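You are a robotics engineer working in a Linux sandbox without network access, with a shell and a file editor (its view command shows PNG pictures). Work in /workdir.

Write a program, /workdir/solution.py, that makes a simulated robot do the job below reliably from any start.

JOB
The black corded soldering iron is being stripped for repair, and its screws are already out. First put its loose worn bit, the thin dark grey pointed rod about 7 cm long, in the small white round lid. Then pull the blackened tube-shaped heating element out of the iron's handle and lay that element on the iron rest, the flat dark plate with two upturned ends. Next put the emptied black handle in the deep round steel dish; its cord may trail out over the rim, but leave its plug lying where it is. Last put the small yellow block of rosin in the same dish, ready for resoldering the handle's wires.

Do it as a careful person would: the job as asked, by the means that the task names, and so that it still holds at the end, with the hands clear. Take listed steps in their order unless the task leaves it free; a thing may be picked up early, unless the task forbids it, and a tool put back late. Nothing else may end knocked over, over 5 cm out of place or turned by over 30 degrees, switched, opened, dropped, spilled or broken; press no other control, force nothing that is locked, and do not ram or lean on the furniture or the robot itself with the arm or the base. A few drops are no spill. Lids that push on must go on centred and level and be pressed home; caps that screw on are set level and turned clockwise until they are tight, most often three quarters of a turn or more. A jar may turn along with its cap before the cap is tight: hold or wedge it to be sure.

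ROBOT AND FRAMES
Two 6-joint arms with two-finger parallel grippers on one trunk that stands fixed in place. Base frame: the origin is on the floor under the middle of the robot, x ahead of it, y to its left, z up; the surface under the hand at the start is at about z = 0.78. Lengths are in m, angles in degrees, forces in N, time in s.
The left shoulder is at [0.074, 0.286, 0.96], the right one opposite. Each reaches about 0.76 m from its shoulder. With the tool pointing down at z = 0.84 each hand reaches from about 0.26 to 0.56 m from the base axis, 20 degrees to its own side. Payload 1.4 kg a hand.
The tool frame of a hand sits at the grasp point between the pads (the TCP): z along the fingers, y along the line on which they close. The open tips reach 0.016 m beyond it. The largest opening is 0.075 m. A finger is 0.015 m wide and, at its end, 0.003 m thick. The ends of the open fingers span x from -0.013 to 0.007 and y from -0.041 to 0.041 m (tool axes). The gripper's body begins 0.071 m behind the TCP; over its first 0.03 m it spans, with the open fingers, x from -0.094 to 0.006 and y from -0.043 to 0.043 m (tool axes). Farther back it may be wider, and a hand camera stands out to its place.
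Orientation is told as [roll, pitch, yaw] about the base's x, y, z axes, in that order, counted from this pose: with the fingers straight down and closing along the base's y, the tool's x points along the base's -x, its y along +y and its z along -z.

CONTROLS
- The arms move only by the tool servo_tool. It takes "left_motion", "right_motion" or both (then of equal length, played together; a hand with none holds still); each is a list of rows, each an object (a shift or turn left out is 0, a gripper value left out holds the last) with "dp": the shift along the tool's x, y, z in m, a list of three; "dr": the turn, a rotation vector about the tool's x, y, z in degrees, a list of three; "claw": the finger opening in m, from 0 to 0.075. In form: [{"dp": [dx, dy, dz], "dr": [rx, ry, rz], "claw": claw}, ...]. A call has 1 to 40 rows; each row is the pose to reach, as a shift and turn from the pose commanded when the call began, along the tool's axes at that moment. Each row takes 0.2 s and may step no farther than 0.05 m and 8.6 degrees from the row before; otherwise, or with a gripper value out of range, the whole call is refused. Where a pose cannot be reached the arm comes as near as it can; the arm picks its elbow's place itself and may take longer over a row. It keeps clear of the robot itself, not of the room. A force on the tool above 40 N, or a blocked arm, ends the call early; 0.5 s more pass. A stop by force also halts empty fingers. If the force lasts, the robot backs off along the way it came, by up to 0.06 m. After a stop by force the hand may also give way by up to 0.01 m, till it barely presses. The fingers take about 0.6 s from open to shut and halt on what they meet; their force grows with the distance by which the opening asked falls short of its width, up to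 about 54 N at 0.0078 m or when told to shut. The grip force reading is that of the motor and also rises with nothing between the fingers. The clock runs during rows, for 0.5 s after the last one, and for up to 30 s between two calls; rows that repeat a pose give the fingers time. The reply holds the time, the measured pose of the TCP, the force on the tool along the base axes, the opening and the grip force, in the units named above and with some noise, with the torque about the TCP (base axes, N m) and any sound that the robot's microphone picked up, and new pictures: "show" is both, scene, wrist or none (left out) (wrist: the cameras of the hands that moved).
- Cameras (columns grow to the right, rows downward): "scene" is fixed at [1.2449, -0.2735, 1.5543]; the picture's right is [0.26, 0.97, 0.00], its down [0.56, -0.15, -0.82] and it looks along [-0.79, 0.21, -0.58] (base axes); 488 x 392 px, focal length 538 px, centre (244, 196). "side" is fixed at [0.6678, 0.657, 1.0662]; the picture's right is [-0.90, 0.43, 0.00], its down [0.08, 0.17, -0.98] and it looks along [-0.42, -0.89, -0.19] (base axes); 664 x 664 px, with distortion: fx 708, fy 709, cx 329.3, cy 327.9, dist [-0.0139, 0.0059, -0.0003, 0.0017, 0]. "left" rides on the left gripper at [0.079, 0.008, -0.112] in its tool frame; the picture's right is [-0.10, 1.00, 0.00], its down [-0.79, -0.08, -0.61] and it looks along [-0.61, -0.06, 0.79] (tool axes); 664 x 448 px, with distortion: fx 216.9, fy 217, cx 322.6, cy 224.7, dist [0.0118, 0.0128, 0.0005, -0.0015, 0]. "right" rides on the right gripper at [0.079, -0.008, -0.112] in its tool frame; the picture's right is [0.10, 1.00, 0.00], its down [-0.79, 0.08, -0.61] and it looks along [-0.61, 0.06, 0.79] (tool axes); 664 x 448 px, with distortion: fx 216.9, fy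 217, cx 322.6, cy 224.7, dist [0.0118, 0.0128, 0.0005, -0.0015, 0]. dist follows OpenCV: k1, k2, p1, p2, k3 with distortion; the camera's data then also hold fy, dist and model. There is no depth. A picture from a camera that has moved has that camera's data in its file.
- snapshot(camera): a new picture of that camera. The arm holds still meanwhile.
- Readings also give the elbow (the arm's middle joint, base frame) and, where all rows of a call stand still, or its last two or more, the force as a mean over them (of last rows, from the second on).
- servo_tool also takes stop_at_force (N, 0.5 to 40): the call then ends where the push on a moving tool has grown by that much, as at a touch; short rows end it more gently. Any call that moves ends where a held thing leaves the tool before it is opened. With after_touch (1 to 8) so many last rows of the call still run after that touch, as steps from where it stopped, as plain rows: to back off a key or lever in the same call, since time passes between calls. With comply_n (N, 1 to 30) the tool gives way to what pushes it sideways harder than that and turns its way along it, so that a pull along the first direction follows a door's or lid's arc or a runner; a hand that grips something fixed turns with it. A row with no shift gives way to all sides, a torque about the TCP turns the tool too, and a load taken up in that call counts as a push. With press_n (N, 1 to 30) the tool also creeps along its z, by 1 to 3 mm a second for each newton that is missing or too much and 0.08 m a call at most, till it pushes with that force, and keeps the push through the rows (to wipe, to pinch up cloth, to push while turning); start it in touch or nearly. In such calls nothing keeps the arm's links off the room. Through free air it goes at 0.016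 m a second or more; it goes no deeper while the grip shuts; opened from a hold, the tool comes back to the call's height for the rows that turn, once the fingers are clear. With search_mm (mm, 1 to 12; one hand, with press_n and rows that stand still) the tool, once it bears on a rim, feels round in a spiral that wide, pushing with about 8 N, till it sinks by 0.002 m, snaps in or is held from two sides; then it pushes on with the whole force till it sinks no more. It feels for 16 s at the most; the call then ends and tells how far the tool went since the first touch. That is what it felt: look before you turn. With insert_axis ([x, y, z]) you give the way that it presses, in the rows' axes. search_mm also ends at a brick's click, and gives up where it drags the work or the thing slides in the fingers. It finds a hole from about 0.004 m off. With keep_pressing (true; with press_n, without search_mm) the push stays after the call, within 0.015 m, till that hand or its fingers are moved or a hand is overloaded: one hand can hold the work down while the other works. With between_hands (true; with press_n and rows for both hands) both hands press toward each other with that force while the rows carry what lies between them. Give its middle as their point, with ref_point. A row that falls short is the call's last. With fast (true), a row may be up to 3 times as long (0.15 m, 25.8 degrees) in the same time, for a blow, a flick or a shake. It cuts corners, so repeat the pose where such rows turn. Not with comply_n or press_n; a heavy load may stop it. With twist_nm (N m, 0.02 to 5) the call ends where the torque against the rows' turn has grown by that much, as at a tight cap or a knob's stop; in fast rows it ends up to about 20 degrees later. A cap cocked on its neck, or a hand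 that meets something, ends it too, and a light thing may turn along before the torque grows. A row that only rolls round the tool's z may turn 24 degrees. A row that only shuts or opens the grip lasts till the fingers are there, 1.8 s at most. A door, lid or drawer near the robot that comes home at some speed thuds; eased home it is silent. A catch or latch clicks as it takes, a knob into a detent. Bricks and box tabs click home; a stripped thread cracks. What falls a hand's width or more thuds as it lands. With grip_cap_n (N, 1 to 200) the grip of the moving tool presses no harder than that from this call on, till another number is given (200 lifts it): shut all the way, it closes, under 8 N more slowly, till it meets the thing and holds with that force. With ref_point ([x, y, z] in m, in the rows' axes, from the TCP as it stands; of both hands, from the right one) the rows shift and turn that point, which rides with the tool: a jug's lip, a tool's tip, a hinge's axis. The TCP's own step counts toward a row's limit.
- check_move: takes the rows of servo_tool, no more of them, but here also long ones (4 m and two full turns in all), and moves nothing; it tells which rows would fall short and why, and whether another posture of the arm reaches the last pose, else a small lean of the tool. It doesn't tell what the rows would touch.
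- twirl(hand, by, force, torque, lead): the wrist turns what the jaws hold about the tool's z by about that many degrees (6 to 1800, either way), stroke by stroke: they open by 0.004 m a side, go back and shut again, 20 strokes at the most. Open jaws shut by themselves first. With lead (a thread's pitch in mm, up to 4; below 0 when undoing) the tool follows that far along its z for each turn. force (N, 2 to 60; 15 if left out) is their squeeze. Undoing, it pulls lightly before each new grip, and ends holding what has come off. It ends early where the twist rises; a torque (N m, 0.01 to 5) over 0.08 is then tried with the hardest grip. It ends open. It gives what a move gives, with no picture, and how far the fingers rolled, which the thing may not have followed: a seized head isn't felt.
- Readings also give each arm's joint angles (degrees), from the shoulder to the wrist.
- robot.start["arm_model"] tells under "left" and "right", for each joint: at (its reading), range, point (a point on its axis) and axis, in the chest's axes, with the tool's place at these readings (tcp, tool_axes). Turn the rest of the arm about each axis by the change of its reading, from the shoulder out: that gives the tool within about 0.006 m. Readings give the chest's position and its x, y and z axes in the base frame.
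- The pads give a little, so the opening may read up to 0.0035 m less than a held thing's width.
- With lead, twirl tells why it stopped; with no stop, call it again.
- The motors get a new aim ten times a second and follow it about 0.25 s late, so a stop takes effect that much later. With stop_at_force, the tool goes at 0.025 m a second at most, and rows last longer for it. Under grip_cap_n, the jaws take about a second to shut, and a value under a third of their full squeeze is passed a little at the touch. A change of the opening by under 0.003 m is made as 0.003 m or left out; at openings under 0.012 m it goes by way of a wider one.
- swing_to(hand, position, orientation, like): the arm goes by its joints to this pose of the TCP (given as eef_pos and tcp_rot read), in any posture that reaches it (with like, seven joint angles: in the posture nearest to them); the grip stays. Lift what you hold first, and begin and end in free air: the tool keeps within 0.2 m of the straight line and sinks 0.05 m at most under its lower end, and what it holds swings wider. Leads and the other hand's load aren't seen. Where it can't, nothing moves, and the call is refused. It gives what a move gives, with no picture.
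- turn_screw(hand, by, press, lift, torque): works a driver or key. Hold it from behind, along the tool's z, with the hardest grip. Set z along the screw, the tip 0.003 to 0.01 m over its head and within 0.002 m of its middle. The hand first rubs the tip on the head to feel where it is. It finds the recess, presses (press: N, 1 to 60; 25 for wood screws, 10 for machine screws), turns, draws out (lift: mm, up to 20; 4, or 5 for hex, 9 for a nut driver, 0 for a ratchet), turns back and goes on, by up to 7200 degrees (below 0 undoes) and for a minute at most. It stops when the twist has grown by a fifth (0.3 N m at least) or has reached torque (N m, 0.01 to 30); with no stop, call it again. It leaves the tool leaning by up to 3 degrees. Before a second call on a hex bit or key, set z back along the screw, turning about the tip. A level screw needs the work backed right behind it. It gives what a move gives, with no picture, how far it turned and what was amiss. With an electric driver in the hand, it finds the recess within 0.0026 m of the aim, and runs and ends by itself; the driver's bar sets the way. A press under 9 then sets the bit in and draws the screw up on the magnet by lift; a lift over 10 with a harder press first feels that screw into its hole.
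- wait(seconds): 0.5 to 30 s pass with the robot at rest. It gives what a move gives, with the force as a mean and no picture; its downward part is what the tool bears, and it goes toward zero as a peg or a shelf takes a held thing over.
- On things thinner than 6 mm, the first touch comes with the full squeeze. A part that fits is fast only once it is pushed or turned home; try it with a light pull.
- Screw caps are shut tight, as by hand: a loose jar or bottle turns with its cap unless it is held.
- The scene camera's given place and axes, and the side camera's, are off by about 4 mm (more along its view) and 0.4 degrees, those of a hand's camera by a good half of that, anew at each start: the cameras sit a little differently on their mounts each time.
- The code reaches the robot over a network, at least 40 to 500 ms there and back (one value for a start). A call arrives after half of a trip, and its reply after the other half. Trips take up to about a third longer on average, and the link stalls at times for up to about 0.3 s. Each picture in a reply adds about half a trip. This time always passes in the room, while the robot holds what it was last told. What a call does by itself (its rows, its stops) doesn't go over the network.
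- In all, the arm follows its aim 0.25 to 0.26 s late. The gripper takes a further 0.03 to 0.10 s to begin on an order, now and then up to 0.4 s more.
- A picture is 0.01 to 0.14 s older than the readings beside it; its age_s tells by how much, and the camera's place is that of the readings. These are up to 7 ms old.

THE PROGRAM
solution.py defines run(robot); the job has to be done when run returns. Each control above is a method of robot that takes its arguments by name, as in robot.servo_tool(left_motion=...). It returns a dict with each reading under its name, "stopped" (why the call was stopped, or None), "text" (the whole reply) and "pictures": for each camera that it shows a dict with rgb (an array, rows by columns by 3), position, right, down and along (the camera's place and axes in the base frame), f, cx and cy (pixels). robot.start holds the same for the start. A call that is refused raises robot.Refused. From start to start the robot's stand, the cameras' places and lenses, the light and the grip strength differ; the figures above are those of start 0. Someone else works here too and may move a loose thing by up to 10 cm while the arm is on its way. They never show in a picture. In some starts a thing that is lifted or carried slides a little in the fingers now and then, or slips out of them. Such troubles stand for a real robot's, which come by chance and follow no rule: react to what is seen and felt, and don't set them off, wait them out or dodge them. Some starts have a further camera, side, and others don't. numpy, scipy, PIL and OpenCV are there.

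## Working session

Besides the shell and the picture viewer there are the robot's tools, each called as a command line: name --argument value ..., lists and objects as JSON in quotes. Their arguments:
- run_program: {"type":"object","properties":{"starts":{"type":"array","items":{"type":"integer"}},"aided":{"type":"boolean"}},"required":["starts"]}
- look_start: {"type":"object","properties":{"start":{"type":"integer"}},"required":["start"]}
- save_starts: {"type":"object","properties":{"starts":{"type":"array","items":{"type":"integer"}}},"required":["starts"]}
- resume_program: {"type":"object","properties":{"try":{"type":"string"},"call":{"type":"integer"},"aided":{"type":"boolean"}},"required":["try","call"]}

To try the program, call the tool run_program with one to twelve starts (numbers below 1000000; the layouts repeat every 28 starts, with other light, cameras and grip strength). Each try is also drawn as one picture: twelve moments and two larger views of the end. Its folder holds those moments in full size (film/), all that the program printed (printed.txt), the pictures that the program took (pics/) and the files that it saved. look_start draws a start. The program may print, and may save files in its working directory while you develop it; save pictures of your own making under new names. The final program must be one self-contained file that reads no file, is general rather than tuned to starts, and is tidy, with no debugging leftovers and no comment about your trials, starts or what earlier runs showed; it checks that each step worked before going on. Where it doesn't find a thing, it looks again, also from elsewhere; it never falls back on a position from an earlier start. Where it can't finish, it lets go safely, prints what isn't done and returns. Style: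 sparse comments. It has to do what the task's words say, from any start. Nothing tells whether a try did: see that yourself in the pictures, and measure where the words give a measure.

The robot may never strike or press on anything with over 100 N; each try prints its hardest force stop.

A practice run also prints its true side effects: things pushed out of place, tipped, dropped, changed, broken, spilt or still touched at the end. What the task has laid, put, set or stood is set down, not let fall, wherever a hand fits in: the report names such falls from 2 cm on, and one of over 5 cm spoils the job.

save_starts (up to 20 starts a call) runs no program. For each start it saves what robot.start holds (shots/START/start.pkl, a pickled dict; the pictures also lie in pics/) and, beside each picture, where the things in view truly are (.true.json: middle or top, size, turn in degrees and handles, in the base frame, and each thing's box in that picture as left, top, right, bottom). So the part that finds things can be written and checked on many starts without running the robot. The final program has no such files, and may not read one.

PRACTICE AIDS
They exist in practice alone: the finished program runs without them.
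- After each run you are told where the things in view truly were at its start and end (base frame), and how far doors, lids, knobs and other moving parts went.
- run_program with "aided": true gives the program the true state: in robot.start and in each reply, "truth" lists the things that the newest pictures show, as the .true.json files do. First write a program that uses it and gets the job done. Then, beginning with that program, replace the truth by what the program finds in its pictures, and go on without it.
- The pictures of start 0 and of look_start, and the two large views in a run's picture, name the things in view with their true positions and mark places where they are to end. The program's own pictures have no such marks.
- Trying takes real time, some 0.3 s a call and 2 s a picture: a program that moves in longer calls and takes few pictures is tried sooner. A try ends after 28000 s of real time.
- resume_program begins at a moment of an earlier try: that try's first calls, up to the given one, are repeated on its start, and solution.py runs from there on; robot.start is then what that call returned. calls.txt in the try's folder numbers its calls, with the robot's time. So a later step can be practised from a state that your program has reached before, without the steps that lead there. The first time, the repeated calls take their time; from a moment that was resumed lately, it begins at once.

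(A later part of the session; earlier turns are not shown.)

run_program --starts '[0]' --aided true

```text
start 0: the program ran to its end; ended at 71 s after 59 calls; force stops 0; side effects: none; picture: runs/003_start0/film.png
truly, at the start (base frame, m): old soldering bit middle [0.296, 0.0, 0.783], turned -90.0 degrees; cloudy tub lid middle [0.49, 0.12, 0.785], turned -90.0 degrees; soldering iron middle [0.325, -0.091, 0.796], turned 58.0 degrees; steel parts dish middle [0.53, -0.06, 0.801], turned -90.0 degrees; block of rosin middle [0.25, -0.18, 0.788], turned -90.0 degrees; iron heating element middle [0.411, -0.144, 0.803], turned 58.0 degrees; soldering iron cord middle [0.418, -0.249, 0.773]; soldering iron rest middle [0.38, 0.22, 0.8], turned -90.0 degrees; fan capacitor middle [0.626, 0.121, 0.849], turned -90.0 degrees; mains transformer middle [0.62, 0.127, 0.81], turned -79.0 degrees; new pointed soldering bit middle [0.536, 0.3, 0.783], turned -90.0 degrees; old toothbrush middle [0.686, -0.224, 0.787], turned -68.0 degrees
truly, at the end (base frame, m): old soldering bit middle [0.296, 0.0, 0.783], turned -90.0 degrees; cloudy tub lid middle [0.49, 0.12, 0.785], turned -90.0 degrees; soldering iron middle [0.325, -0.091, 0.796], turned 58.0 degrees; steel parts dish middle [0.53, -0.06, 0.801], turned -90.0 degrees; block of rosin middle [0.25, -0.18, 0.788], turned -90.0 degrees; iron heating element middle [0.411, -0.144, 0.803], turned 58.0 degrees; soldering iron cord middle [0.418, -0.249, 0.773]; soldering iron rest middle [0.38, 0.22, 0.8], turned -90.0 degrees; spare heating element middle [0.528, 0.359, 0.793], turned 60.0 degrees; new pointed soldering bit middle [0.536, 0.3, 0.783], turned -90.0 degrees; stick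 of solder middle [0.54, 0.42, 0.782], turned -84.0 degrees; spare fuse carrier middle [0.633, 0.31, 0.787], turned -80.0 degrees; tin of nuts middle [0.485, 0.65, 0.8], turned -90.0 degrees; steel nut middle [0.5, 0.658, 0.787], turned -40.0 degrees; fan capacitor middle [0.626, 0.121, 0.849], turned -90.0 degrees; amplifier volume knob middle [0.69, 0.376, 0.826], turned to -0.0 degrees (shut -135.0, open 135.0)
truly, parts that move: amplifier treble knob turns from -135 (shut) to 135 (open) degrees: -0 at the start, -0 to -0 on the way, -0 at the end; amplifier bass knob turns from -135 (shut) to 135 (open) degrees: -0 at the start, -0 to -0 on the way, -0 at the end; amplifier volume knob turns from -135 (shut) to 135 (open) degrees: -0 at the start, -0 to -0 on the way, -0 at the end
])
right [ 0.25 -0.18  0.87] err mm [-0.5  0.3  0.6] deg [ 0.1 -0.  -0.1] [-0.2, 0.1, -0.3] None 67.1
time_s: 67.1
left_eef_pos: [0.301, 0.3508, 1.0]
left_tcp_rot: [0.0, 0.2, 0.0]
left_contact_force: [0.6, 0.1, 0.1]
left_wrist_torque: [0.05, 0.02, 0.01]
left_grip_width: 0.0749
left_finger_force: 0.0
left_joint angles: [-10.1, 4.1, 0.0, 95.9, 80.2, 90.0, -10.1]
left_elbow: [0.0977, 0.307, 1.2231]
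right_eef_pos: [0.2495, -0.1797, 0.8706]
right_tcp_rot: [0.1, 0.0, -0.1]
right_contact_force: [-0.2, 0.1, -0.3]
right_wrist_torque: [0.02, 0.0, 0.0]
right_grip_width: 0.0304
right_finger_force: 0.0
right_joint angles: [27.2, 3.6, 0.0, 126.7, 49.7, 89.9, 27.3]
right_elbow: [0.0927, -0.283, 1.223]
right joints allow a turn about the tool's z of: [90.0, -160.0]
chest position: [-0.0001, -0.0001, 0.9599]
chest axes: [[1.0, 0.0, 0.0], [0.0, 1.0, 0.0], [0.0, 0.0, 1.0]]
right [ 0.25 -0.18  0.87] err mm [-0.2 -0.4  0.6] deg [0.1 0.  0.2] [0.3, 1.1, 0.0] None 68.5
time_s: 68.5
left_eef_pos: [0.301, 0.3508, 1.0]
left_tcp_rot: [0.0, 0.2, 0.0]
left_contact_force: [0.2, -0.3, 0.5]
left_wrist_torque: [0.05, 0.01, 0.06]
left_grip_width: 0.0749
left_finger_force: 0.2
left_joint angles: [-10.1, 4.1, 0.0, 95.9, 80.2, 90.0, -10.1]
left_elbow: [0.0977, 0.307, 1.2231]
right_eef_pos: [0.2498, -0.1804, 0.8706]
right_tcp_rot: [0.1, 0.0, 0.2]
right_contact_force: [0.3, 1.1, 0.0]
right_wrist_torque: [0.0, -0.01, -0.03]
right_grip_width: 0.0
right_finger_force: 37.9
right_joint angles: [27.1, 3.6, 0.0, 126.7, 49.7, 89.9, 26.9]
right_elbow: [0.0927, -0.283, 1.223]
right joints allow a turn about the tool's z of: [90.0, -160.0]
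chest position: [-0.0001, -0.0001, 0.9599]
chest axes: [[1.0, 0.0, 0.0], [0.0, 1.0, 0.0], [0.0, 0.0, 1.0]]
time_s: 70.3
left_eef_pos: [0.301, 0.3508, 1.0]
left_tcp_rot: [0.0, 0.2, 0.0]
left_contact_force: [0.3, 0.0, -0.5]
left_mean force: [0.31, 0.13, 0.02]
left_wrist_torque: [0.02, 0.01, 0.02]
left_grip_width: 0.0749
left_finger_force: 0.0
left_joint angles: [-10.1, 4.1, 0.0, 95.9, 80.2, 90.0, -10.1]
left_elbow: [0.0977, 0.307, 1.2231]
right_eef_pos: [0.2498, -0.1804, 0.8706]
right_tcp_rot: [0.1, 0.0, 0.2]
right_contact_force: [-0.2, 1.0, -0.5]
right_mean force: [0.7, 0.76, 0.13]
right_wrist_torque: [0.02, -0.03, -0.05]
right_grip_width: 0.0
right_finger_force: 38.0
right_joint angles: [27.1, 3.6, 0.0, 126.7, 49.7, 89.9, 26.9]
right_elbow: [0.0927, -0.283, 1.223]
chest position: [-0.0001, -0.0001, 0.9599]
chest axes: [[1.0, 0.0, 0.0], [0.0, 1.0, 0.0], [0.0, 0.0, 1.0]]
```

```bash
cd /workdir; ls runs/003_start0 runs/003_start0/pics | head -80; head -120 runs/003_start0/printed.txt | cut -c1-250; head -5 runs/003_start0/calls.txt
```

```text
runs/003_start0:
calls.txt
film
film.png
log.pkl
pics
printed.txt
solution.py

runs/003_start0/pics:
000_left.json
000_left.png
000_right.json
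000_right.png
000_scene.json
000_scene.png
000_side.json
000_side.png
002_left.json
002_left.png
002_scene.json
002_scene.png
005_left.json
005_left.png
008_left.json
008_left.png
012_left.json
012_left.png
016_left.json
016_left.png
019_left.json
019_left.png
023_left.json
023_left.png
027_left.json
027_left.png
030_left.json
030_left.png
034_left.json
034_left.png
037_left.json
037_left.png
041_right.json
041_right.png
045_right.json
045_right.png
048_right.json
048_right.png
052_right.json
052_right.png
056_right.json
056_right.png
060_right.json
060_right.png
064_right.json
064_right.png
065_scene.json
065_scene.png
066_side.json
066_side.png
067_right.json
067_right.png
068_right.json
068_right.png
070_right.json
070_right.png
left hand would fall short: row 1 (row 1: joint 4 at its end (1 is at the shoulder); short by 0.452 m and 0.0 degrees; no clear posture reaches the last pose from here)
left [0.33 0.15 0.95] err mm [-0.3  0.  -1.1] deg [ 0.6 -0.  -0.1] [3.2, -2.0, 2.0] None 2.0
time_s: 2.0
left_eef_pos: [0.3297, 0.15, 0.9489]
left_tcp_rot: [0.6, 0.0, -0.1]
left_contact_force: [3.2, -2.0, 2.0]
left_wrist_torque: [0.07, 0.08, 0.03]
left_grip_width: 0.0749
left_finger_force: 0.1
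left_joint angles: [25.8, 17.1, 0.0, 91.9, 71.3, 90.5, 25.7]
left_elbow: [0.1481, 0.2581, 1.2123]
right_eef_pos: [0.3197, -0.2313, 1.0136]
right_tcp_rot: [0.5, -0.2, -0.1]
right_contact_force: [-0.8, -1.3, -0.5]
right_wrist_torque: [0.0, -0.03, 0.01]
right_grip_width: 0.0749
right_finger_force: 0.1
right_joint angles: [12.5, 8.8, 0.0, 87.5, 83.5, 89.5, 12.6]
right_elbow: [0.1191, -0.2871, 1.221]
left joints allow a turn about the tool's z of: [150.0, -90.0]
chest position: [-0.0001, -0.0001, 0.9599]
chest axes: [[1.0, 0.0, 0.0], [0.0, 1.0, 0.0], [0.0, 0.0, 1.0]]
dict_keys(['stopped', 'text', 'time_s', 'left_eef_pos', 'left_tcp_rot', 'left_contact_force', 'left_wrist_torque', 'left_grip_width', 'left_finger_force', 'left_joint angles', 'left_elbow', 'right_eef_pos', 'right_tcp_rot', 'right_contact_force', 'ri
left [0.33 0.15 0.95] err mm [ 0.  -0.5 -1. ] deg [0.  0.2 0. ] [2.1, -0.6, 1.6] None 3.0
left [0.33 0.15 0.95] err mm [ 0.1  0.3 -0.8] deg [0.  0.2 0. ] [0.9, -1.5, -0.1] None 3.9
left [0.33 0.15 0.95] err mm [ 0.3  0.2 -0.1] deg [0. 0. 0.] [5.9, -3.0, 1.1] None 4.7
left [0.33 0.15 0.95] err mm [0.4 0.2 0.3] deg [-0.1 -0.1  0.1] [2.3, -1.6, 0.1] None 5.7
left [0.33 0.15 0.95] err mm [-0.4 -0.3  0.5] deg [-0.1 -0.2 -0. ] [4.7, -2.1, 1.8] None 6.5
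left [0.33 0.15 0.95] err mm [-0.9  0.2  0.4] deg [-0.2  0.1  0. ] [-1.0, -0.6, -1.1] None 7.4
left [0.33 0.2  1.  ] err mm [ -1.7 -24.8 -24.4] deg [ -0.18 -13.6    0.16] [-4.4, 0.7, -2.3] None 8.7
left [0.33 0.2  1.  ] err mm [ -1.5 -24.2 -24.5] deg [ -0.18 -13.6    0.16] [-1.9, 0.1, 0.7] None 9.6
left [0.33 0.2  1.  ] err mm [ -1.8 -23.8 -24.9] deg [ -0.17 -13.     0.26] [-2.9, -0.5, -0.9] None 10.5
left [0.33 0.1  0.9 ] err mm [ 0.8 -1.6  2.8] deg [-0.7  0.1 -0.4] [0.1, 0.7, 1.1] None 12.2
left [0.33 0.1  0.9 ] err mm [0.  0.  0.6] deg [-0.1  0.2  0. ] [1.5, 0.3, 1.0] None 13.1
left [0.33 0.1  0.9 ] err mm [-0.1  0.4 -1.4] deg [-0.1  0.   0. ] [4.0, -1.6, 1.4] None 13.9
left [0.3  0.02 0.86] err mm [-2.5  2.9 -0.6] deg [ 0.1  0.4 -0.1] [-3.5, 4.3, -0.6] None 15.5
left [0.3  0.02 0.86] err mm [ 1.7 -0.4 -0.8] deg [ 0.  -0.1  0.3] [-3.6, 3.9, -0.1] None 16.3
left [0.3  0.02 0.86] err mm [ 1.1 -1.4 -0.5] deg [ 0.1 -0.3  0.2] [-1.0, 0.9, -0.6] None 17.2
left [0.3  0.02 0.86] err mm [ 0.2 -0.1 -0.4] deg [0.3 0.  0.1] [-1.8, 2.9, 0.2] None 18.1
left [0.3  0.02 0.86] err mm [ 0.5 -0.4 -0.4] deg [0.2 0.  0. ] [0.7, 0.0, 0.1] None 19.0
left [0.3  0.02 0.86] err mm [-0.7  0.9 -2.4] deg [ 0.1  0.2 -0.1] [2.6, -3.2, -0.8] None 19.9
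left [0.33 0.1  0.9 ] err mm [ 0.  -2.2 -2.1] deg [-0.04 -0.14 -0.1 ] [1.6, -1.4, 0.2] None 22.6
left [0.33 0.1  0.9 ] err mm [-0.5 -0.4 -0.3] deg [ 0.   0.  -0.2] [2.6, -3.0, -0.2] None 23.5
left [0.33 0.1  0.9 ] err mm [-0.5  0.7  0.3] deg [ 0.17  0.1  -0.  ] [-1.8, 1.4, -1.1] None 24.3
left [0.45 0.12 0.87] err mm [-0.8 -0.1  9.1] deg [-0.68 -0.49 -0.67] [3.5, -1.4, 1.3] None 26.7
left [0.45 0.12 0.87] err mm [-1.   1.5 -2. ] deg [0.08 0.5  0.17] [-1.7, 1.8, 1.4] None 27.5
left [0.45 0.12 0.87] err mm [ 0.   1.1 -1.7] deg [0.24 0.12 0.37] [-1.6, 0.2, -0.4] None 28.4
left [0.35 0.22 0.87] err mm [ 1.3 -3.7 -4.3] deg [ 0.28  0.4  -0.4 ] [4.1, -2.3, 0.2] None 30.3
left [0.35 0.22 0.87] err mm [1.6 0.7 0.2] deg [-0.09 -0.5   0.37] [3.4, -2.6, -0.3] None 31.2
left [0.35 0.22 0.87] err mm [0.5 0.5 0.8] deg [-0.09 -0.5   0.37] [3.2, -1.4, 0.3] None 32.0
left [0.3  0.35 1.  ] err mm [-3.1  0.6  1.1] deg [ 0.   0.  -0.2] [-3.6, -0.6, -2.2] None 34.4
left [0.3  0.35 1.  ] err mm [ 0.5  0.8 -0.2] deg [0.  0.4 0. ] [-3.9, -0.9, -2.9] None 35.3
left [0.3  0.35 1.  ] err mm [ 0.9  0.7 -0.2] deg [0.  0.3 0. ] [0.6, 0.0, -0.9] None 36.1
right [ 0.33 -0.15  1.  ] err mm [ -9.1 -66.9   9.6] deg [  0.06 -20.4   -0.22] [-4.7, -2.5, -3.1] None 37.3
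right [ 0.33 -0.15  1.  ] err mm [ -8.9 -66.2   8.2] deg [  0.14 -20.1   -0.35] [-4.1, -0.9, -2.2] None 38.1
right [ 0.33 -0.15  1.  ] err mm [ -9.4 -63.8   7.7] deg [  0.26 -19.9   -0.28] [-4.3, -1.9, -2.2] None 39.0
right [ 0.31 -0.1   0.9 ] err mm [0.6 3.4 3.4] deg [0.88 0.28 0.2 ] [0.1, -1.3, 0.8] None 41.1
right [ 0.31 -0.1   0.9 ] err mm [0.7 0.2 0. ] deg [-0.14 -0.03 -0.2 ] [0.6, -0.4, 1.6] None 42.0
right [ 0.31 -0.1   0.9 ] err mm [-0.1 -0.1 -1. ] deg [-0.08  0.05 -0.1 ] [0.6, -0.7, 1.6] None 42.9
right [ 0.31 -0.1   0.87] err mm [-1.8 -0.1 -5.2] deg [-0.67  1.    0.3 ] [3.8, 2.8, -0.5] None 44.6
right [ 0.31 -0.1   0.87] err mm [ 0.1  0.  -0.6] deg [-0.03 -0.22 -0.16] [3.8, 5.2, -0.6] None 45.5
right [ 0.31 -0.1   0.87] err mm [ 0.6 -0.4  0.4] deg [ 0.05 -0.27 -0.32] [0.3, 0.6, -0.6] None 46.3
right [ 0.31 -0.1   0.92] err mm [-2.1 -0.3 -2.5] deg [-0.19  0.23  0.1 ] [-1.4, 0.4, -2.0] None 49.6
right [ 0.31 -0.1   0.92] err mm [0.1 0.1 1.1] deg [-0.13  0.02  0.06] [-1.8, 0.0, -1.6] None 50.5
right [ 0.31 -0.1   0.92] err mm [0.1 0.2 1.1] deg [-0.13  0.02  0.06] [-0.8, 1.6, -1.8] None 51.4
right [ 0.31 -0.1   0.92] err mm [ 0.1 -0.4  1.9] deg [ 0.51 -0.99  0.13] [-4.0, -0.2, -0.7] None 53.9
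right [ 0.31 -0.1   0.92] err mm [0.2 0.3 0.9] deg [-0.2   0.18  0.08] [-2.4, -1.1, 0.6] None 54.8
right [ 0.31 -0.1   0.92] err mm [0.7 0.5 1.2] deg [0.1  0.27 0.03] [-1.3, -0.1, 0.4] None 55.6
right [ 0.5  -0.06  0.92] err mm [-1.9  1.7  2.7] deg [ 0.69 -0.29  0.51] [-9.6, -5.0, -3.0] None 58.6
right [ 0.5  -0.06  0.92] err mm [ 1.  -0.1 -0.5] deg [0. 0. 0.] [-9.7, -5.0, -2.3] None 59.4
right [ 0.5  -0.06  0.92] err mm [ 0.9  0.2 -0.2] deg [ 0.08  0.05 -0.06] [-2.7, -1.4, -0.7] None 60.3
right [ 0.25 -0.18  0.87] err mm [ 0.3  0.  -2.4] deg [-0.8  0.1  0. ] [3.3, 1.6, -0.1] None 63.4
right [ 0.25 -0.18  0.87] err mm [-0.2  0.  -0.5] deg [-0.1  0.3 -0.4] [3.7, 1.9, -1.0] None 64.3
right [ 0.25 -0.18  0.87] err mm [-0.2  0.   0.6] deg [ 0.2 -0.1 -0.2] [4.6, 3.7, -0.3] None 65.2
taken dict_keys(['stopped', 'text', 'taken', 'truth', 'pictures'])
right [ 0.25 -0.18  0.87] err mm [-0.5  0.3  0.6] deg [ 0.1 -0.  -0.1] [-0.2, 0.1, -0.3] None 67.1
time_s: 67.1
left_eef_pos: [0.301, 0.3508, 1.0]
left_tcp_rot: [0.0, 0.2, 0.0]
left_contact_force: [0.6, 0.1, 0.1]
left_wrist_torque: [0.05, 0.02, 0.01]
left_grip_width: 0.0749
left_finger_force: 0.0
left_joint angles: [-10.1, 4.1, 0.0, 95.9, 80.2, 90.0, -10.1]
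left_elbow: [0.0977, 0.307, 1.2231]
right_eef_pos: [0.2495, -0.1797, 0.8706]
right_tcp_rot: [0.1, 0.0, -0.1]
right_contact_force: [-0.2, 0.1, -0.3]
right_wrist_torque: [0.02, 0.0, 0.0]
right_grip_width: 0.0304
right_finger_force: 0.0
right_joint angles: [27.2, 3.6, 0.0, 126.7, 49.7, 89.9, 27.3]
right_elbow: [0.0927, -0.283, 1.223]
right joints allow a turn about the tool's z of: [90.0, -160.0]
chest position: [-0.0001, -0.0001, 0.9599]
chest axes: [[1.0, 0.0, 0.0], [0.0, 1.0, 0.0], [0.0, 0.0, 1.0]]
right [ 0.25 -0.18  0.87] err mm [-0.2 -0.4  0.6] deg [0.1 0.  0.2] [0.3, 1.1, 0.0] None 68.5
time_s: 68.5
left_eef_pos: [0.301, 0.3508, 1.0]
left_tcp_rot: [0.0, 0.2, 0.0]
left_contact_force: [0.2, -0.3, 0.5]
left_wrist_torque: [0.05, 0.01, 0.06]
left_grip_width: 0.0749
left_finger_force: 0.2
left_joint angles: [-10.1, 4.1, 0.0, 95.9, 80.2, 90.0, -10.1]
left_elbow: [0.0977, 0.307, 1.2231]
right_eef_pos: [0.2498, -0.1804, 0.8706]
right_tcp_rot: [0.1, 0.0, 0.2]
right_contact_force: [0.3, 1.1, 0.0]
right_wrist_torque: [0.0, -0.01, -0.03]
right_grip_width: 0.0
right_finger_force: 37.9
right_joint angles: [27.1, 3.6, 0.0, 126.7, 49.7, 89.9, 26.9]
right_elbow: [0.0927, -0.283, 1.223]
right joints allow a turn about the tool's z of: [90.0, -160.0]
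chest position: [-0.0001, -0.0001, 0.9599]
chest axes: [[1.0, 0.0, 0.0], [0.0, 1.0, 0.0], [0.0, 0.0, 1.0]]
time_s: 70.3
left_eef_pos: [0.301, 0.3508, 1.0]
left_tcp_rot: [0.0, 0.2, 0.0]
1 0.1 s check_move
2 2.0 s servo_tool
3 3.0 s servo_tool
4 3.9 s servo_tool
5 4.7 s servo_tool
```

View /workdir/runs/003_start0/film.png

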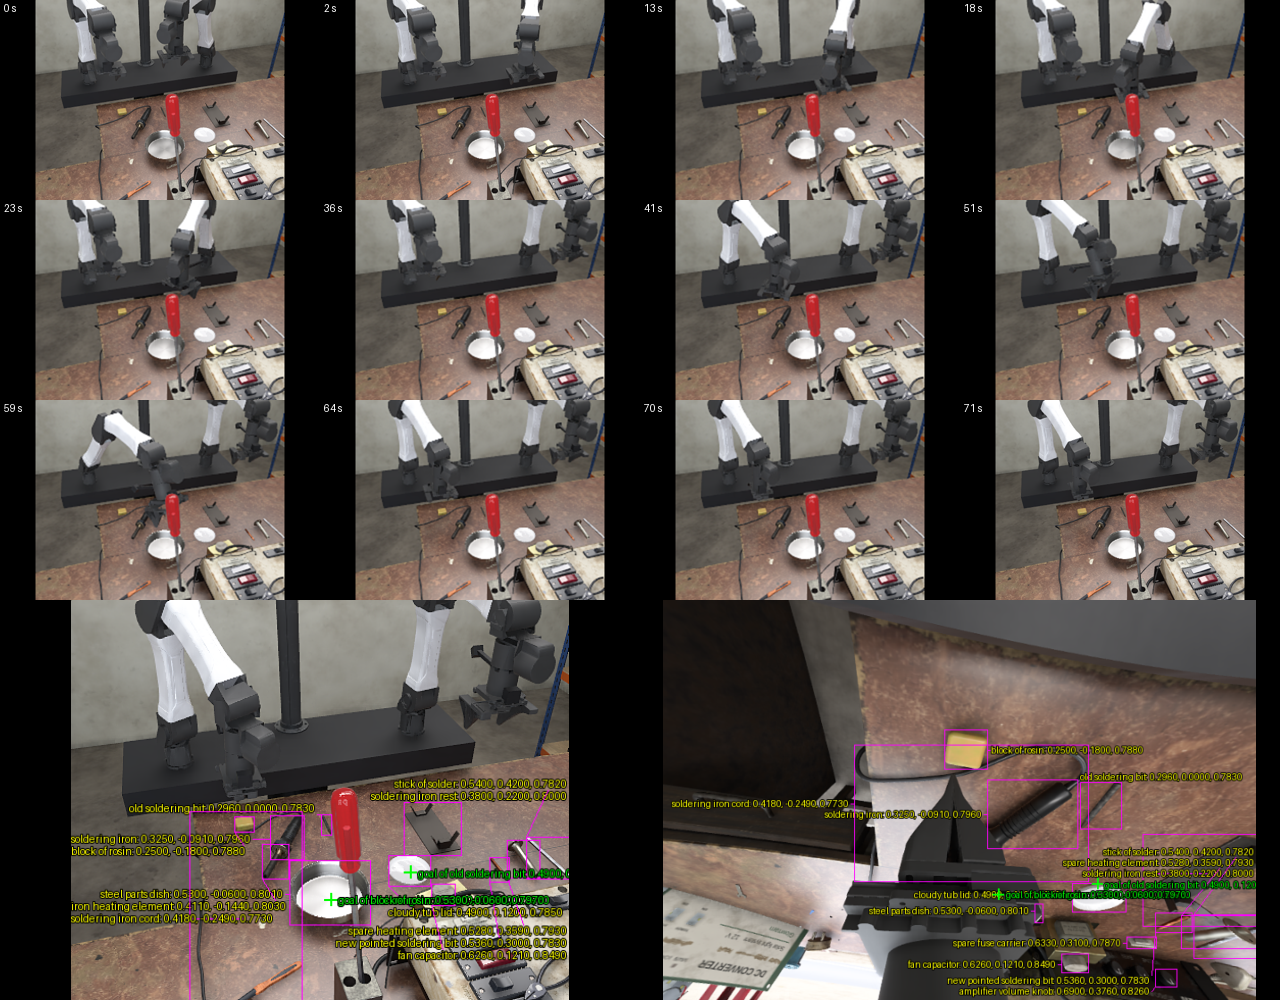

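```bash
cd /workdir; cat > dev/tile.py <<'E'
import cv2,numpy as np,sys,os
out=sys.argv[1]; cols=int(sys.argv[2]); k=float(sys.argv[3]); ims=[]
for f in sys.argv[4:]:
    im=cv2.imread(f); im=cv2.resize(im,None,fx=k,fy=k,interpolation=cv2.INTER_AREA if k<1 else cv2.INTER_CUBIC)
    cv2.putText(im,os.path.basename(f)[:-4],(5,18),0,0.55,(0,255,255),2); ims.append(im)
h=max(i.shape[0] for i in ims); w=max(i.shape[1] for i in ims)
M=np.zeros((h*((len(ims)+cols-1)//cols),w*cols,3),np.uint8)
for k,i in enumerate(ims): M[k//cols*h:k//cols*h+i.shape[0],k%cols*w:k%cols*w+i.shape[1]]=i
cv2.imwrite(out,M)
E
cd runs/003_start0/pics; python3 ../../../dev/tile.py /workdir/dev/m1.png 3 1 002_left.png 023_left.png 030_left.png 034_left.png 045_right.png 048_right.png 056_right.png 060_right.png 064_right.png; tail -c 1500 ../printed.txt | head -3; grep -n "time_s" ../printed.txt | head -2
```

```text
08, 1.0]
left_tcp_rot: [0.0, 0.2, 0.0]
left_contact_force: [0.2, -0.3, 0.5]
3:time_s: 2.0
23:dict_keys(['stopped', 'text', 'time_s', 'left_eef_pos', 'left_tcp_rot', 'left_contact_force', 'left_wrist_torque', 'left_grip_width', 'left_finger_force', 'left_joint angles', 'left_elbow', 'right_eef_pos', 'right_tcp_rot', 'right_contact_force', 'right_wrist_torque', 'right_grip_width', 'right_finger_force', 'right_joint angles', 'right_elbow', "left joints allow a turn about the tool's z of", 'chest position', 'chest axes', 'truth', 'pictures'])
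```

View /workdir/dev/m1.png

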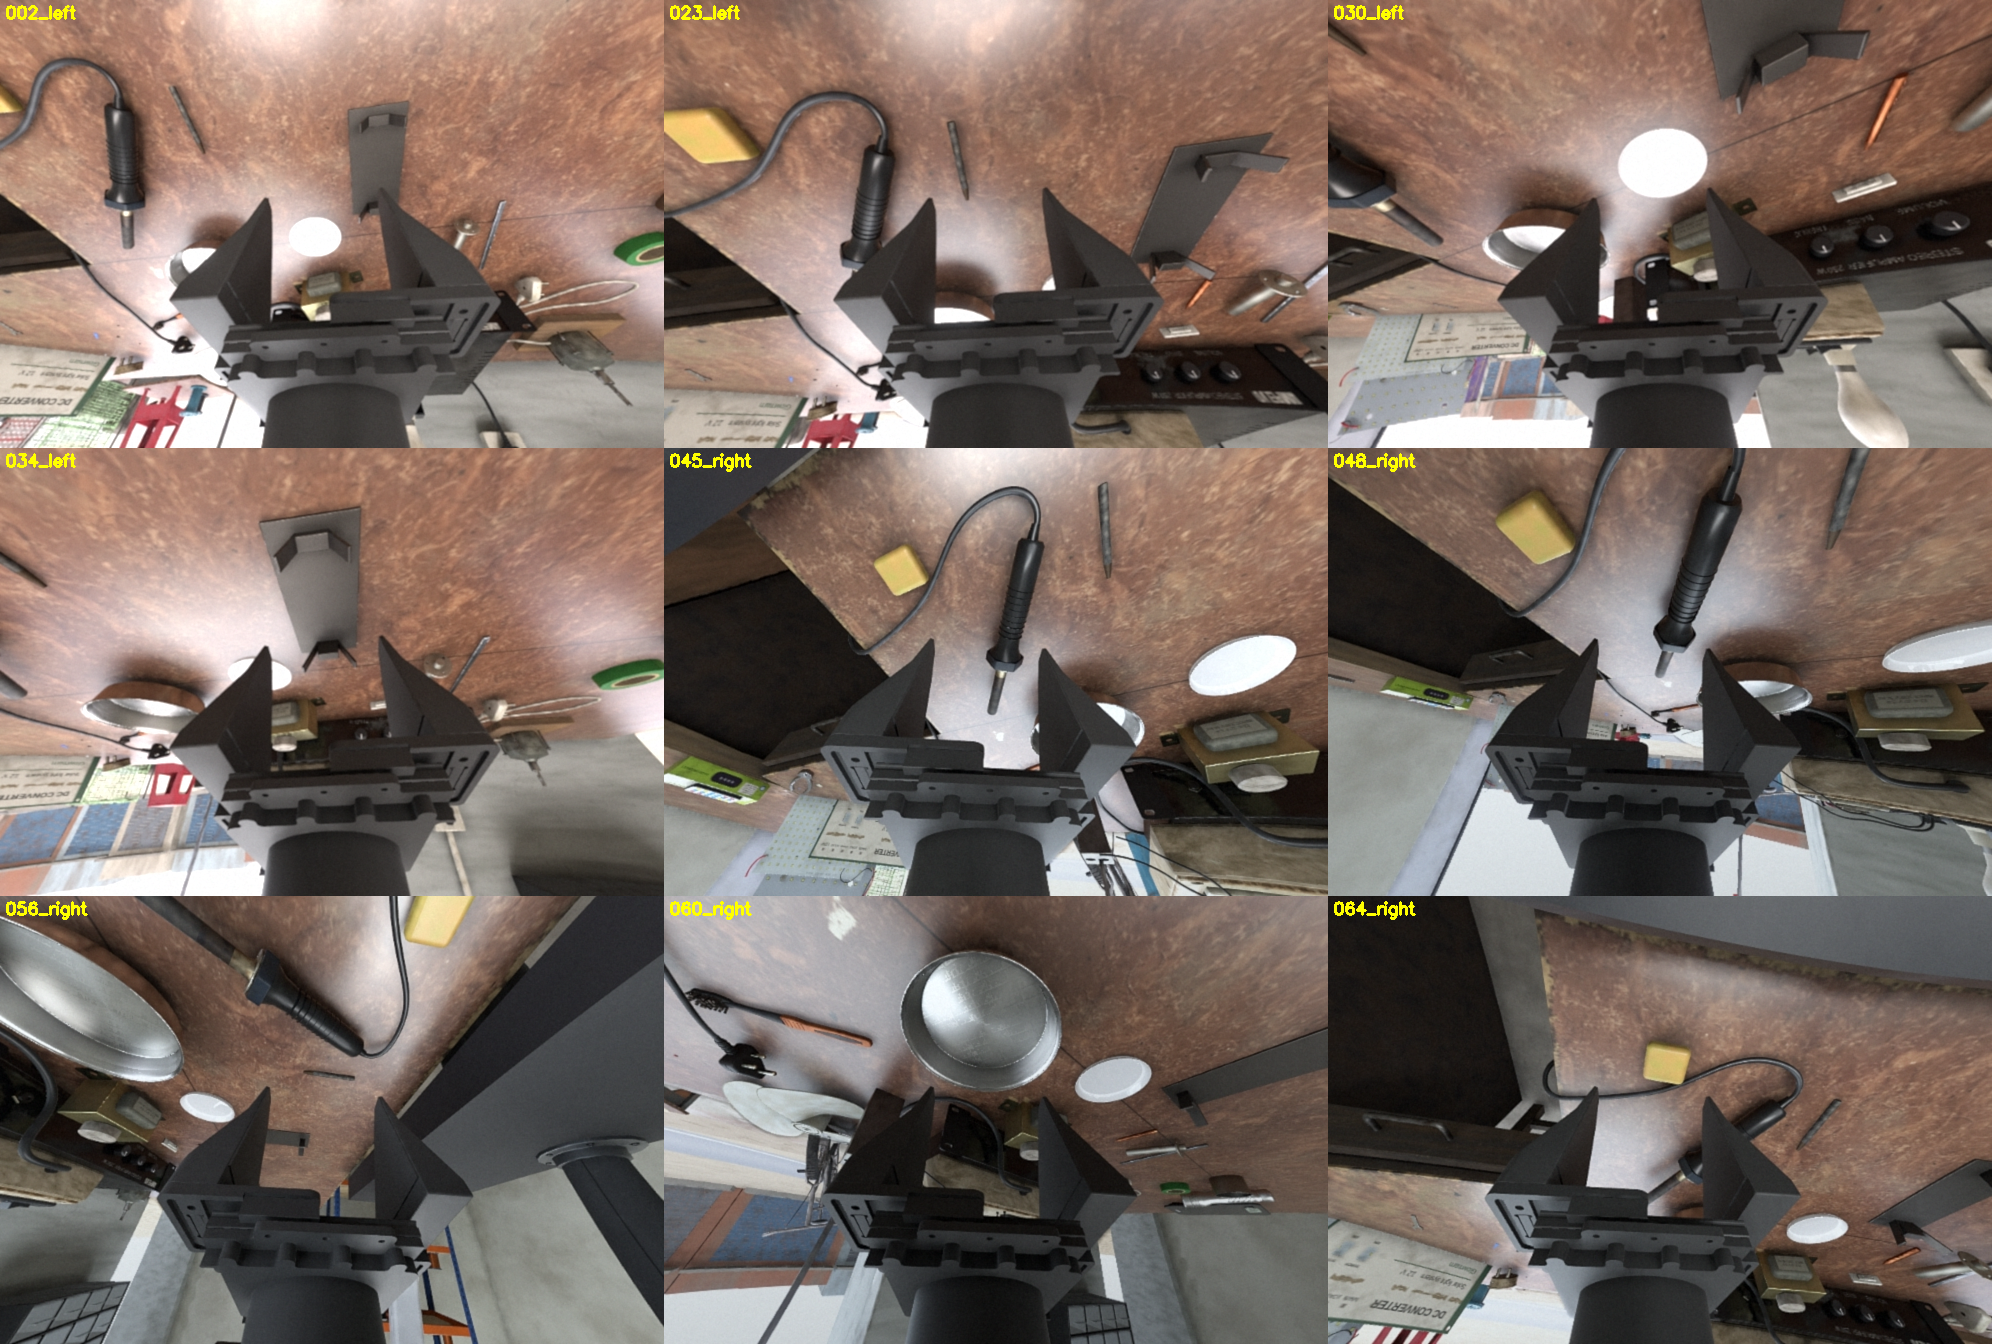

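```bash
cd /workdir; cat > dev/o1.py <<'E'
import pickle,cv2,numpy as np
L=pickle.load(open('runs/003_start0/log.pkl','rb'))
P=[(c,p,r) for k,a,r in L for c,p in r.get('pictures',{}).items()]
print([(i,c) for i,(c,p,r) in enumerate(P)])
print(L[0][2]['truth'])
res=0.001
xs=np.arange(0.15,0.75,res); ys=np.arange(-0.35,0.45,res)
X,Y=np.meshgrid(xs,ys,indexing='ij')
def proj(p,W):
    R=np.array([p['right'],p['down'],p['along']]); c=(W-p['position'])@R.T
    z=np.maximum(c[...,2],1e-3); x=c[...,0]/z; y=c[...,1]/z
    k1,k2,p1,p2,k3=p.get('dist',np.zeros(5)); r2=np.minimum(x*x+y*y,9); g=1+r2*(k1+r2*(k2+r2*k3))
    return (x*g+2*p1*x*y+p2*(r2+2*x*x))*p['f']+p['cx'],(y*g+p1*(r2+2*y*y)+2*p2*x*y)*p.get('fy',p['f'])+p['cy']
out=[]
for i in [0,3,2,1,4,10,12,16,21]:
    c,p,r=P[i]
    u,v=proj(p,np.dstack([X,Y,X*0+0.78]))
    o=cv2.remap(p['rgb'][:,:,::-1].copy(),u.astype('f4'),v.astype('f4'),cv2.INTER_CUBIC)
    for x,y in [(0.296,0),(0.49,0.12),(0.25,-0.18),(0.38,0.22),(0.53,-0.06),(0.536,0.3)]:
        cv2.drawMarker(o,(int((y+0.35)/res),int((x-0.15)/res)),(0,255,0),0,12,1)
    cv2.putText(o,f'{i} {c}',(5,20),0,0.7,(0,255,255),2)
    out.append(o)
M=np.vstack([np.hstack(out[i:i+3]) for i in (0,3,6)]); cv2.imwrite('dev/m1.png',cv2.resize(M,None,fx=0.8,fy=0.8,interpolation=cv2.INTER_AREA))
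E
python3 dev/o1.py | cut -c1-900
```

```text
[(0, 'scene'), (1, 'right'), (2, 'left'), (3, 'side'), (4, 'scene'), (5, 'left'), (6, 'left'), (7, 'left'), (8, 'left'), (9, 'left'), (10, 'left'), (11, 'left'), (12, 'left'), (13, 'left'), (14, 'left'), (15, 'left'), (16, 'right'), (17, 'right'), (18, 'right'), (19, 'right'), (20, 'right'), (21, 'right'), (22, 'right'), (23, 'scene'), (24, 'side'), (25, 'right'), (26, 'right'), (27, 'right')]
[{'name': 'old soldering bit', 'centre': [0.296, 0.0, 0.783], 'size': [0.007, 0.007, 0.072], 'yaw': -90.0, 'tilt': 90, 'foot_top_z': [0.779, 0.788]}, {'name': 'cloudy tub lid', 'centre': [0.49, 0.12, 0.785], 'size': [0.086, 0.084, 0.01], 'yaw': -90.0, 'tilt': 0, 'foot_top_z': [0.78, 0.79]}, {'name': 'soldering iron', 'centre': [0.325, -0.091, 0.796], 'size': [0.045, 0.039, 0.125], 'yaw': 58.0, 'tilt': 86, 'foot_top_z': [0.773, 0.82]}, {'name': 'steel parts dish', 'centre': [0.53, -0.06, 0.801], 'size': [0.15, 0.146, 0.042], 'yaw': -90.0, 'tilt': 0, 'foot_top_z': [0.78, 0.822]}, {'name': 'block of rosin', 'centre': [0.25, -0.18, 0.788], 'size': [0.04, 0.035, 0.016], 'yaw': -90.0, 'tilt': 0, 'foot_top_z': [0.78, 0.796]}, {'name': 'iron heating element', 'centre': [0.411, -0.144, 0.803], 'size': [0.036, 0.036, 0.093], 'yaw': 58.0, 'tilt': 86, 'foot_top_z': [0.782, 0.823]}, {'name': 'solderi
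```

View /workdir/dev/m1.png

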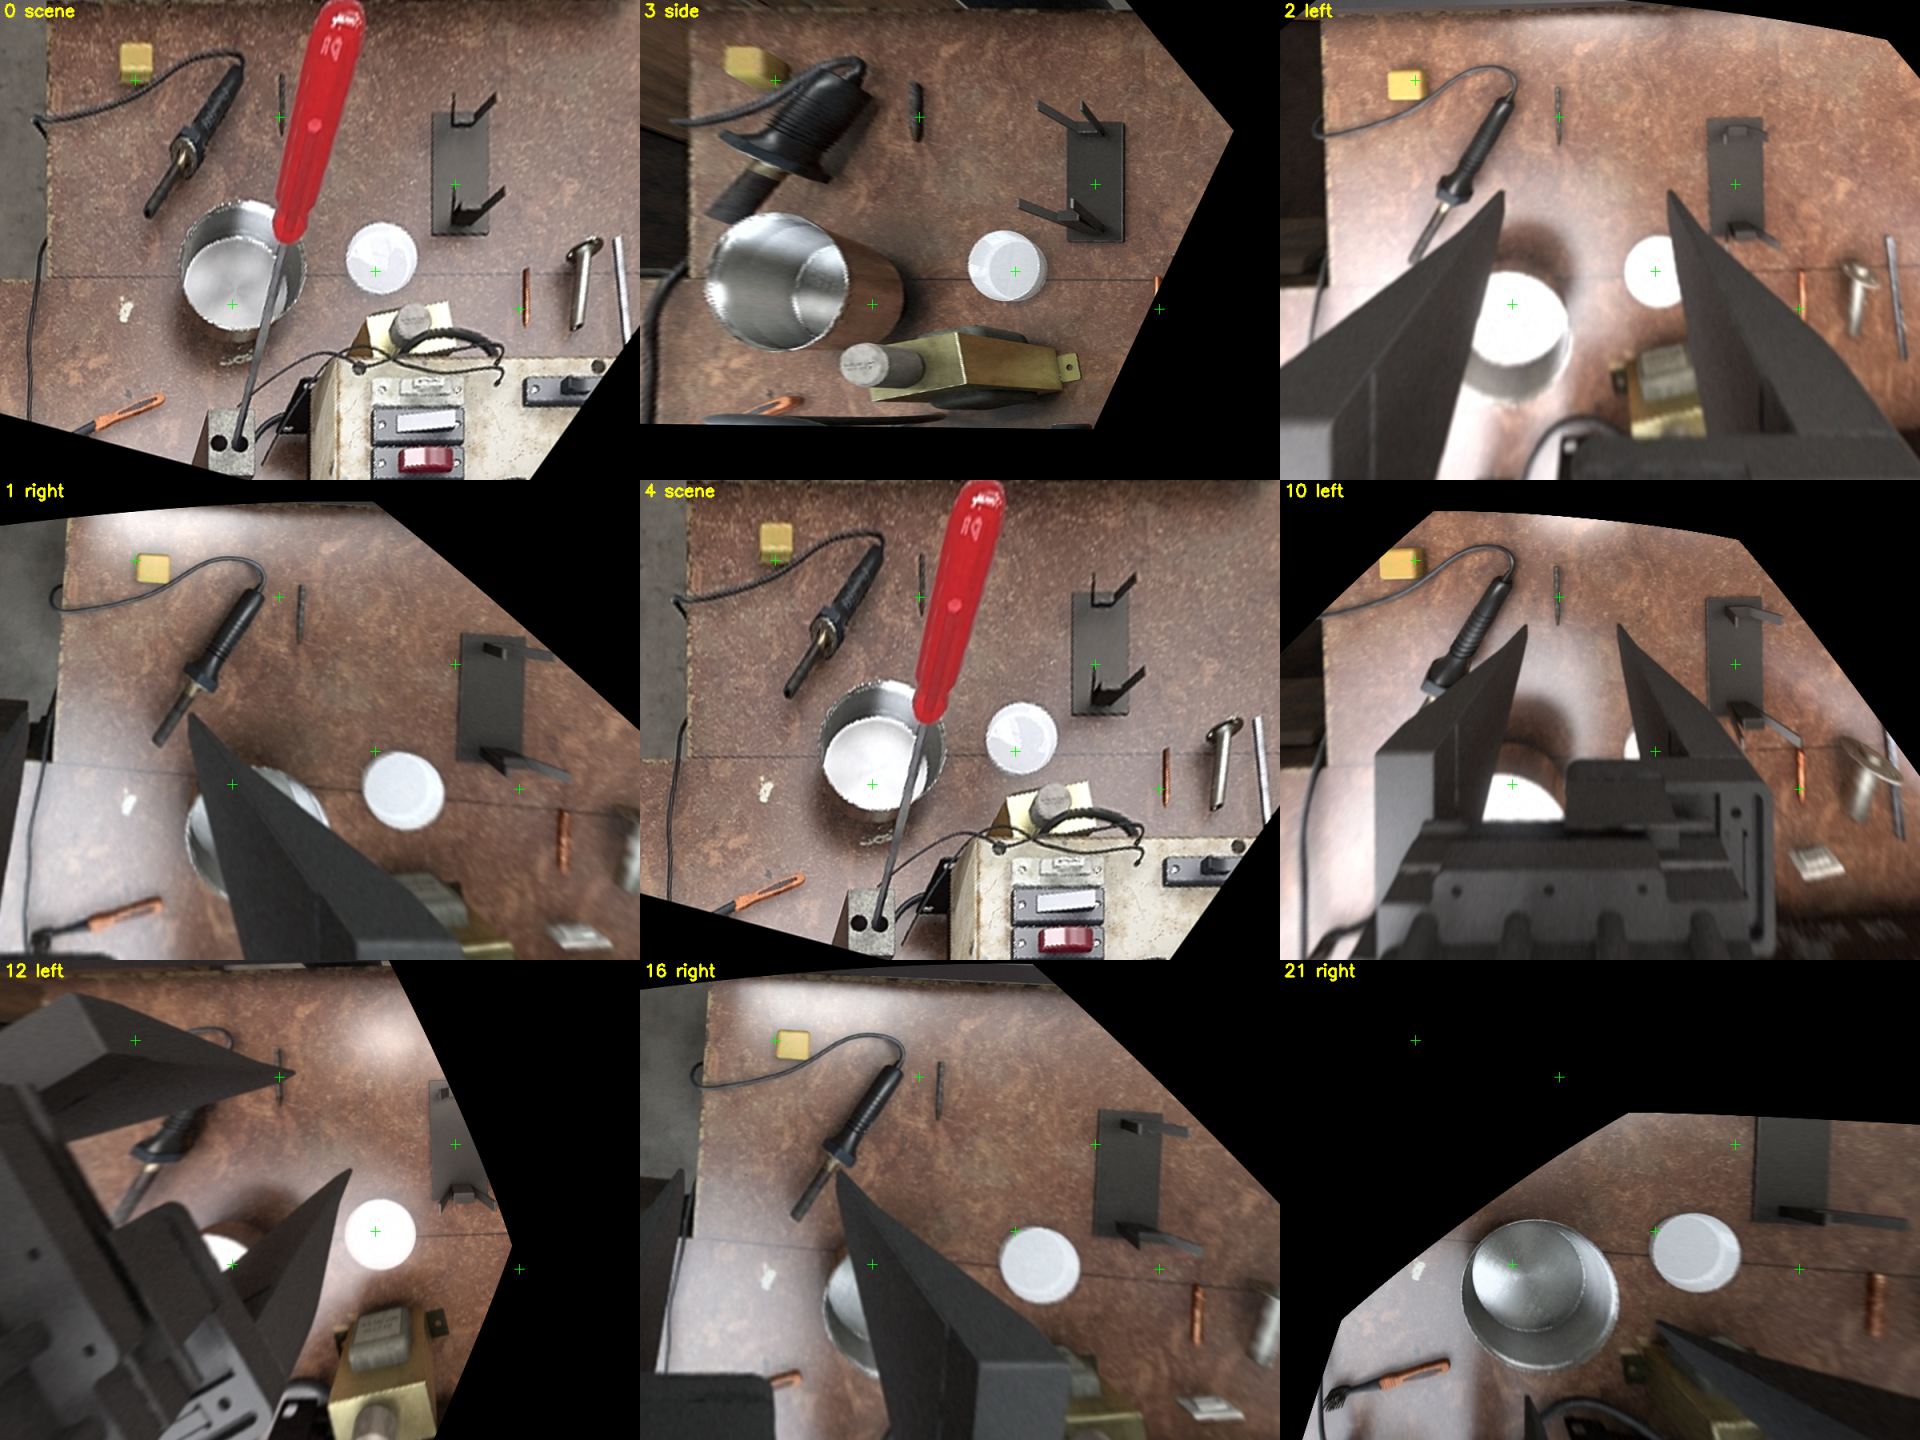

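```bash
cd /workdir; cat > dev/o2.py <<'E'
import pickle,cv2,numpy as np
out=[]
L=pickle.load(open('runs/003_start0/log.pkl','rb'))
P=[(c,p,r) for k,a,r in L for c,p in r.get('pictures',{}).items()]
# camera pose in tool frame from readings
from scipy.spatial.transform import Rotation as Rot
R0=np.diag([-1.,1,-1])
for c,p,r in P:
    if c in('left','right') and c+'_eef_pos' in r:
        Rt=Rot.from_euler('xyz',r[c+'_tcp_rot'],degrees=True).as_matrix()@R0
        print(c,(Rt.T@(p['position']-r[c+'_eef_pos'])).round(4),(Rt.T@p['right']).round(4),(Rt.T@p['along']).round(4))
ims=[]
for s in range(8):
    d=pickle.load(open(f'shots/{s}/start.pkl','rb'))
    for c in ['left','right']:
        p=d['pictures'][c]
        Rt=Rot.from_euler('xyz',d[c+'_tcp_rot'],degrees=True).as_matrix()@R0
        if s<4: print(s,c,(Rt.T@(p['position']-d[c+'_eef_pos'])).round(4),(Rt.T@p['right']).round(4),(Rt.T@p['along']).round(4),p['cx'],p['cy'],p['dist'])
for c in ['left','right']:
    A=np.array([pickle.load(open(f'shots/{s}/start.pkl','rb'))['pictures'][c]['rgb'] for s in range(40)]).astype('f4')
    m=np.median(A,0)
    ims.append(cv2.resize((255*(m/255)**0.6).astype('u1')[150:,120:530,::-1],None,fx=2.3,fy=2.3,interpolation=cv2.INTER_CUBIC))
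top=np.hstack(ims)
ims=[cv2.resize((255*(P[i][1]['rgb']/255)**0.6).astype('u1')[150:,120:530,::-1],None,fx=2.3,fy=2.3,interpolation=cv2.INTER_CUBIC) for i in (25,26)]
cv2.imwrite('dev/m1.png',np.vstack([top,np.hstack(ims)]))
E
python3 dev/o2.py
```

```text
right [ 0.0796 -0.0085 -0.1123] [0.0984 0.9952 0.0016] [-0.6093  0.059   0.7908]
left [ 0.079   0.007  -0.1117] [-0.0966  0.9953  0.001 ] [-0.6097 -0.06    0.7903]
left [ 0.079   0.007  -0.1119] [-0.0954  0.9954  0.002 ] [-0.6093 -0.06    0.7907]
left [ 0.0791  0.0068 -0.1117] [-0.0955  0.9954  0.0017] [-0.6101 -0.0598  0.7901]
left [ 0.0789  0.0072 -0.1119] [-9.570e-02  9.954e-01  9.000e-04] [-0.6096 -0.0592  0.7905]
left [ 0.0789  0.0071 -0.1118] [-0.0973  0.9953  0.0017] [-0.6102 -0.061   0.7899]
left [ 0.0788  0.0068 -0.1118] [-9.590e-02  9.954e-01  9.000e-04] [-0.6093 -0.0594  0.7908]
left [ 0.0788  0.0072 -0.1118] [-0.0954  0.9954  0.0024] [-0.6092 -0.0603  0.7907]
left [ 0.0791  0.0066 -0.112 ] [-9.680e-02  9.953e-01  7.000e-04] [-0.6094 -0.0597  0.7906]
left [ 0.0785  0.0078 -0.1116] [-9.670e-02  9.953e-01  1.000e-04] [-0.6107 -0.0593  0.7897]
left [ 0.0788  0.0069 -0.1117] [-9.640e-02  9.953e-01  3.000e-04] [-0.6096 -0.0592  0.7904]
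left [ 0.0793  0.0071 -0.1118] [-9.570e-02  9.955e-01  7.000e-04] [-0.6092 -0.059   0.7908]
left [ 0.0791  0.0071 -0.1117] [-0.096   0.9953  0.0018] [-0.6103 -0.0603  0.7899]
right [ 0.0801 -0.0089 -0.1125] [0.0992 0.9951 0.0022] [-0.6096  0.059   0.7907]
right [ 0.0794 -0.0085 -0.1122] [0.0992 0.995  0.0016] [-0.6107  0.0598  0.7895]
right [ 0.0792 -0.0087 -0.1122] [ 9.880e-02  9.951e-01 -5.000e-04] [-0.6105  0.061   0.7897]
right [ 0.0804 -0.0082 -0.1127] [9.910e-02 9.951e-01 5.000e-04] [-0.609   0.0602  0.7909]
right [ 0.0801 -0.0073 -0.1126] [0.0994 0.995  0.    ] [-0.6082  0.0608  0.7915]
right [ 0.0799 -0.0083 -0.1128] [0.0991 0.995  0.002 ] [-0.6091  0.0591  0.7909]
right [ 0.0796 -0.0085 -0.1126] [0.0981 0.9952 0.0013] [-0.6093  0.0591  0.7907]
right [ 0.08   -0.0086 -0.1124] [0.0985 0.9951 0.0023] [-0.6095  0.0585  0.7906]
right [ 0.0801 -0.0085 -0.1123] [0.098  0.9952 0.0021] [-0.6102  0.0584  0.7901]
0 left [ 0.079   0.007  -0.1117] [-0.0966  0.9953  0.001 ] [-0.6097 -0.06    0.7903] 322.6 224.7 [ 0.0118  0.0128  0.0005 -0.0015  0.    ]
0 right [ 0.0796 -0.0085 -0.1123] [0.0984 0.9952 0.0016] [-0.6093  0.059   0.7908] 322.6 224.7 [ 0.0118  0.0128  0.0005 -0.0015  0.    ]
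1 left [ 0.0781  0.0078 -0.1119] [-0.0968  0.9953 -0.0012] [-0.6078 -0.0581  0.7919] 322.6 224.7 [ 0.0118  0.0128  0.0005 -0.0015  0.    ]
1 right [ 0.079  -0.0087 -0.1123] [ 9.750e-02  9.952e-01 -8.000e-04] [-0.6092  0.0604  0.7908] 322.6 224.7 [ 0.0118  0.0128  0.0005 -0.0015  0.    ]
2 left [ 0.0794  0.0089 -0.1117] [-0.0973  0.9953 -0.001 ] [-0.6098 -0.0588  0.7903] 322.6 224.7 [ 0.0118  0.0128  0.0005 -0.0015  0.    ]
2 right [ 0.0789 -0.0075 -0.1124] [ 9.850e-02  9.951e-01 -1.000e-04] [-0.6107  0.0605  0.7895] 322.6 224.7 [ 0.0118  0.0128  0.0005 -0.0015  0.    ]
3 left [ 0.0788  0.0071 -0.1117] [-9.710e-02  9.952e-01 -4.000e-04] [-0.6093 -0.0592  0.7907] 322.6 224.7 [ 0.0118  0.0128  0.0005 -0.0015  0.    ]
3 right [ 0.0794 -0.0087 -0.1125] [9.850e-02 9.952e-01 7.000e-04] [-0.6085  0.0598  0.7913] 322.6 224.7 [ 0.0118  0.0128  0.0005 -0.0015  0.    ]
```

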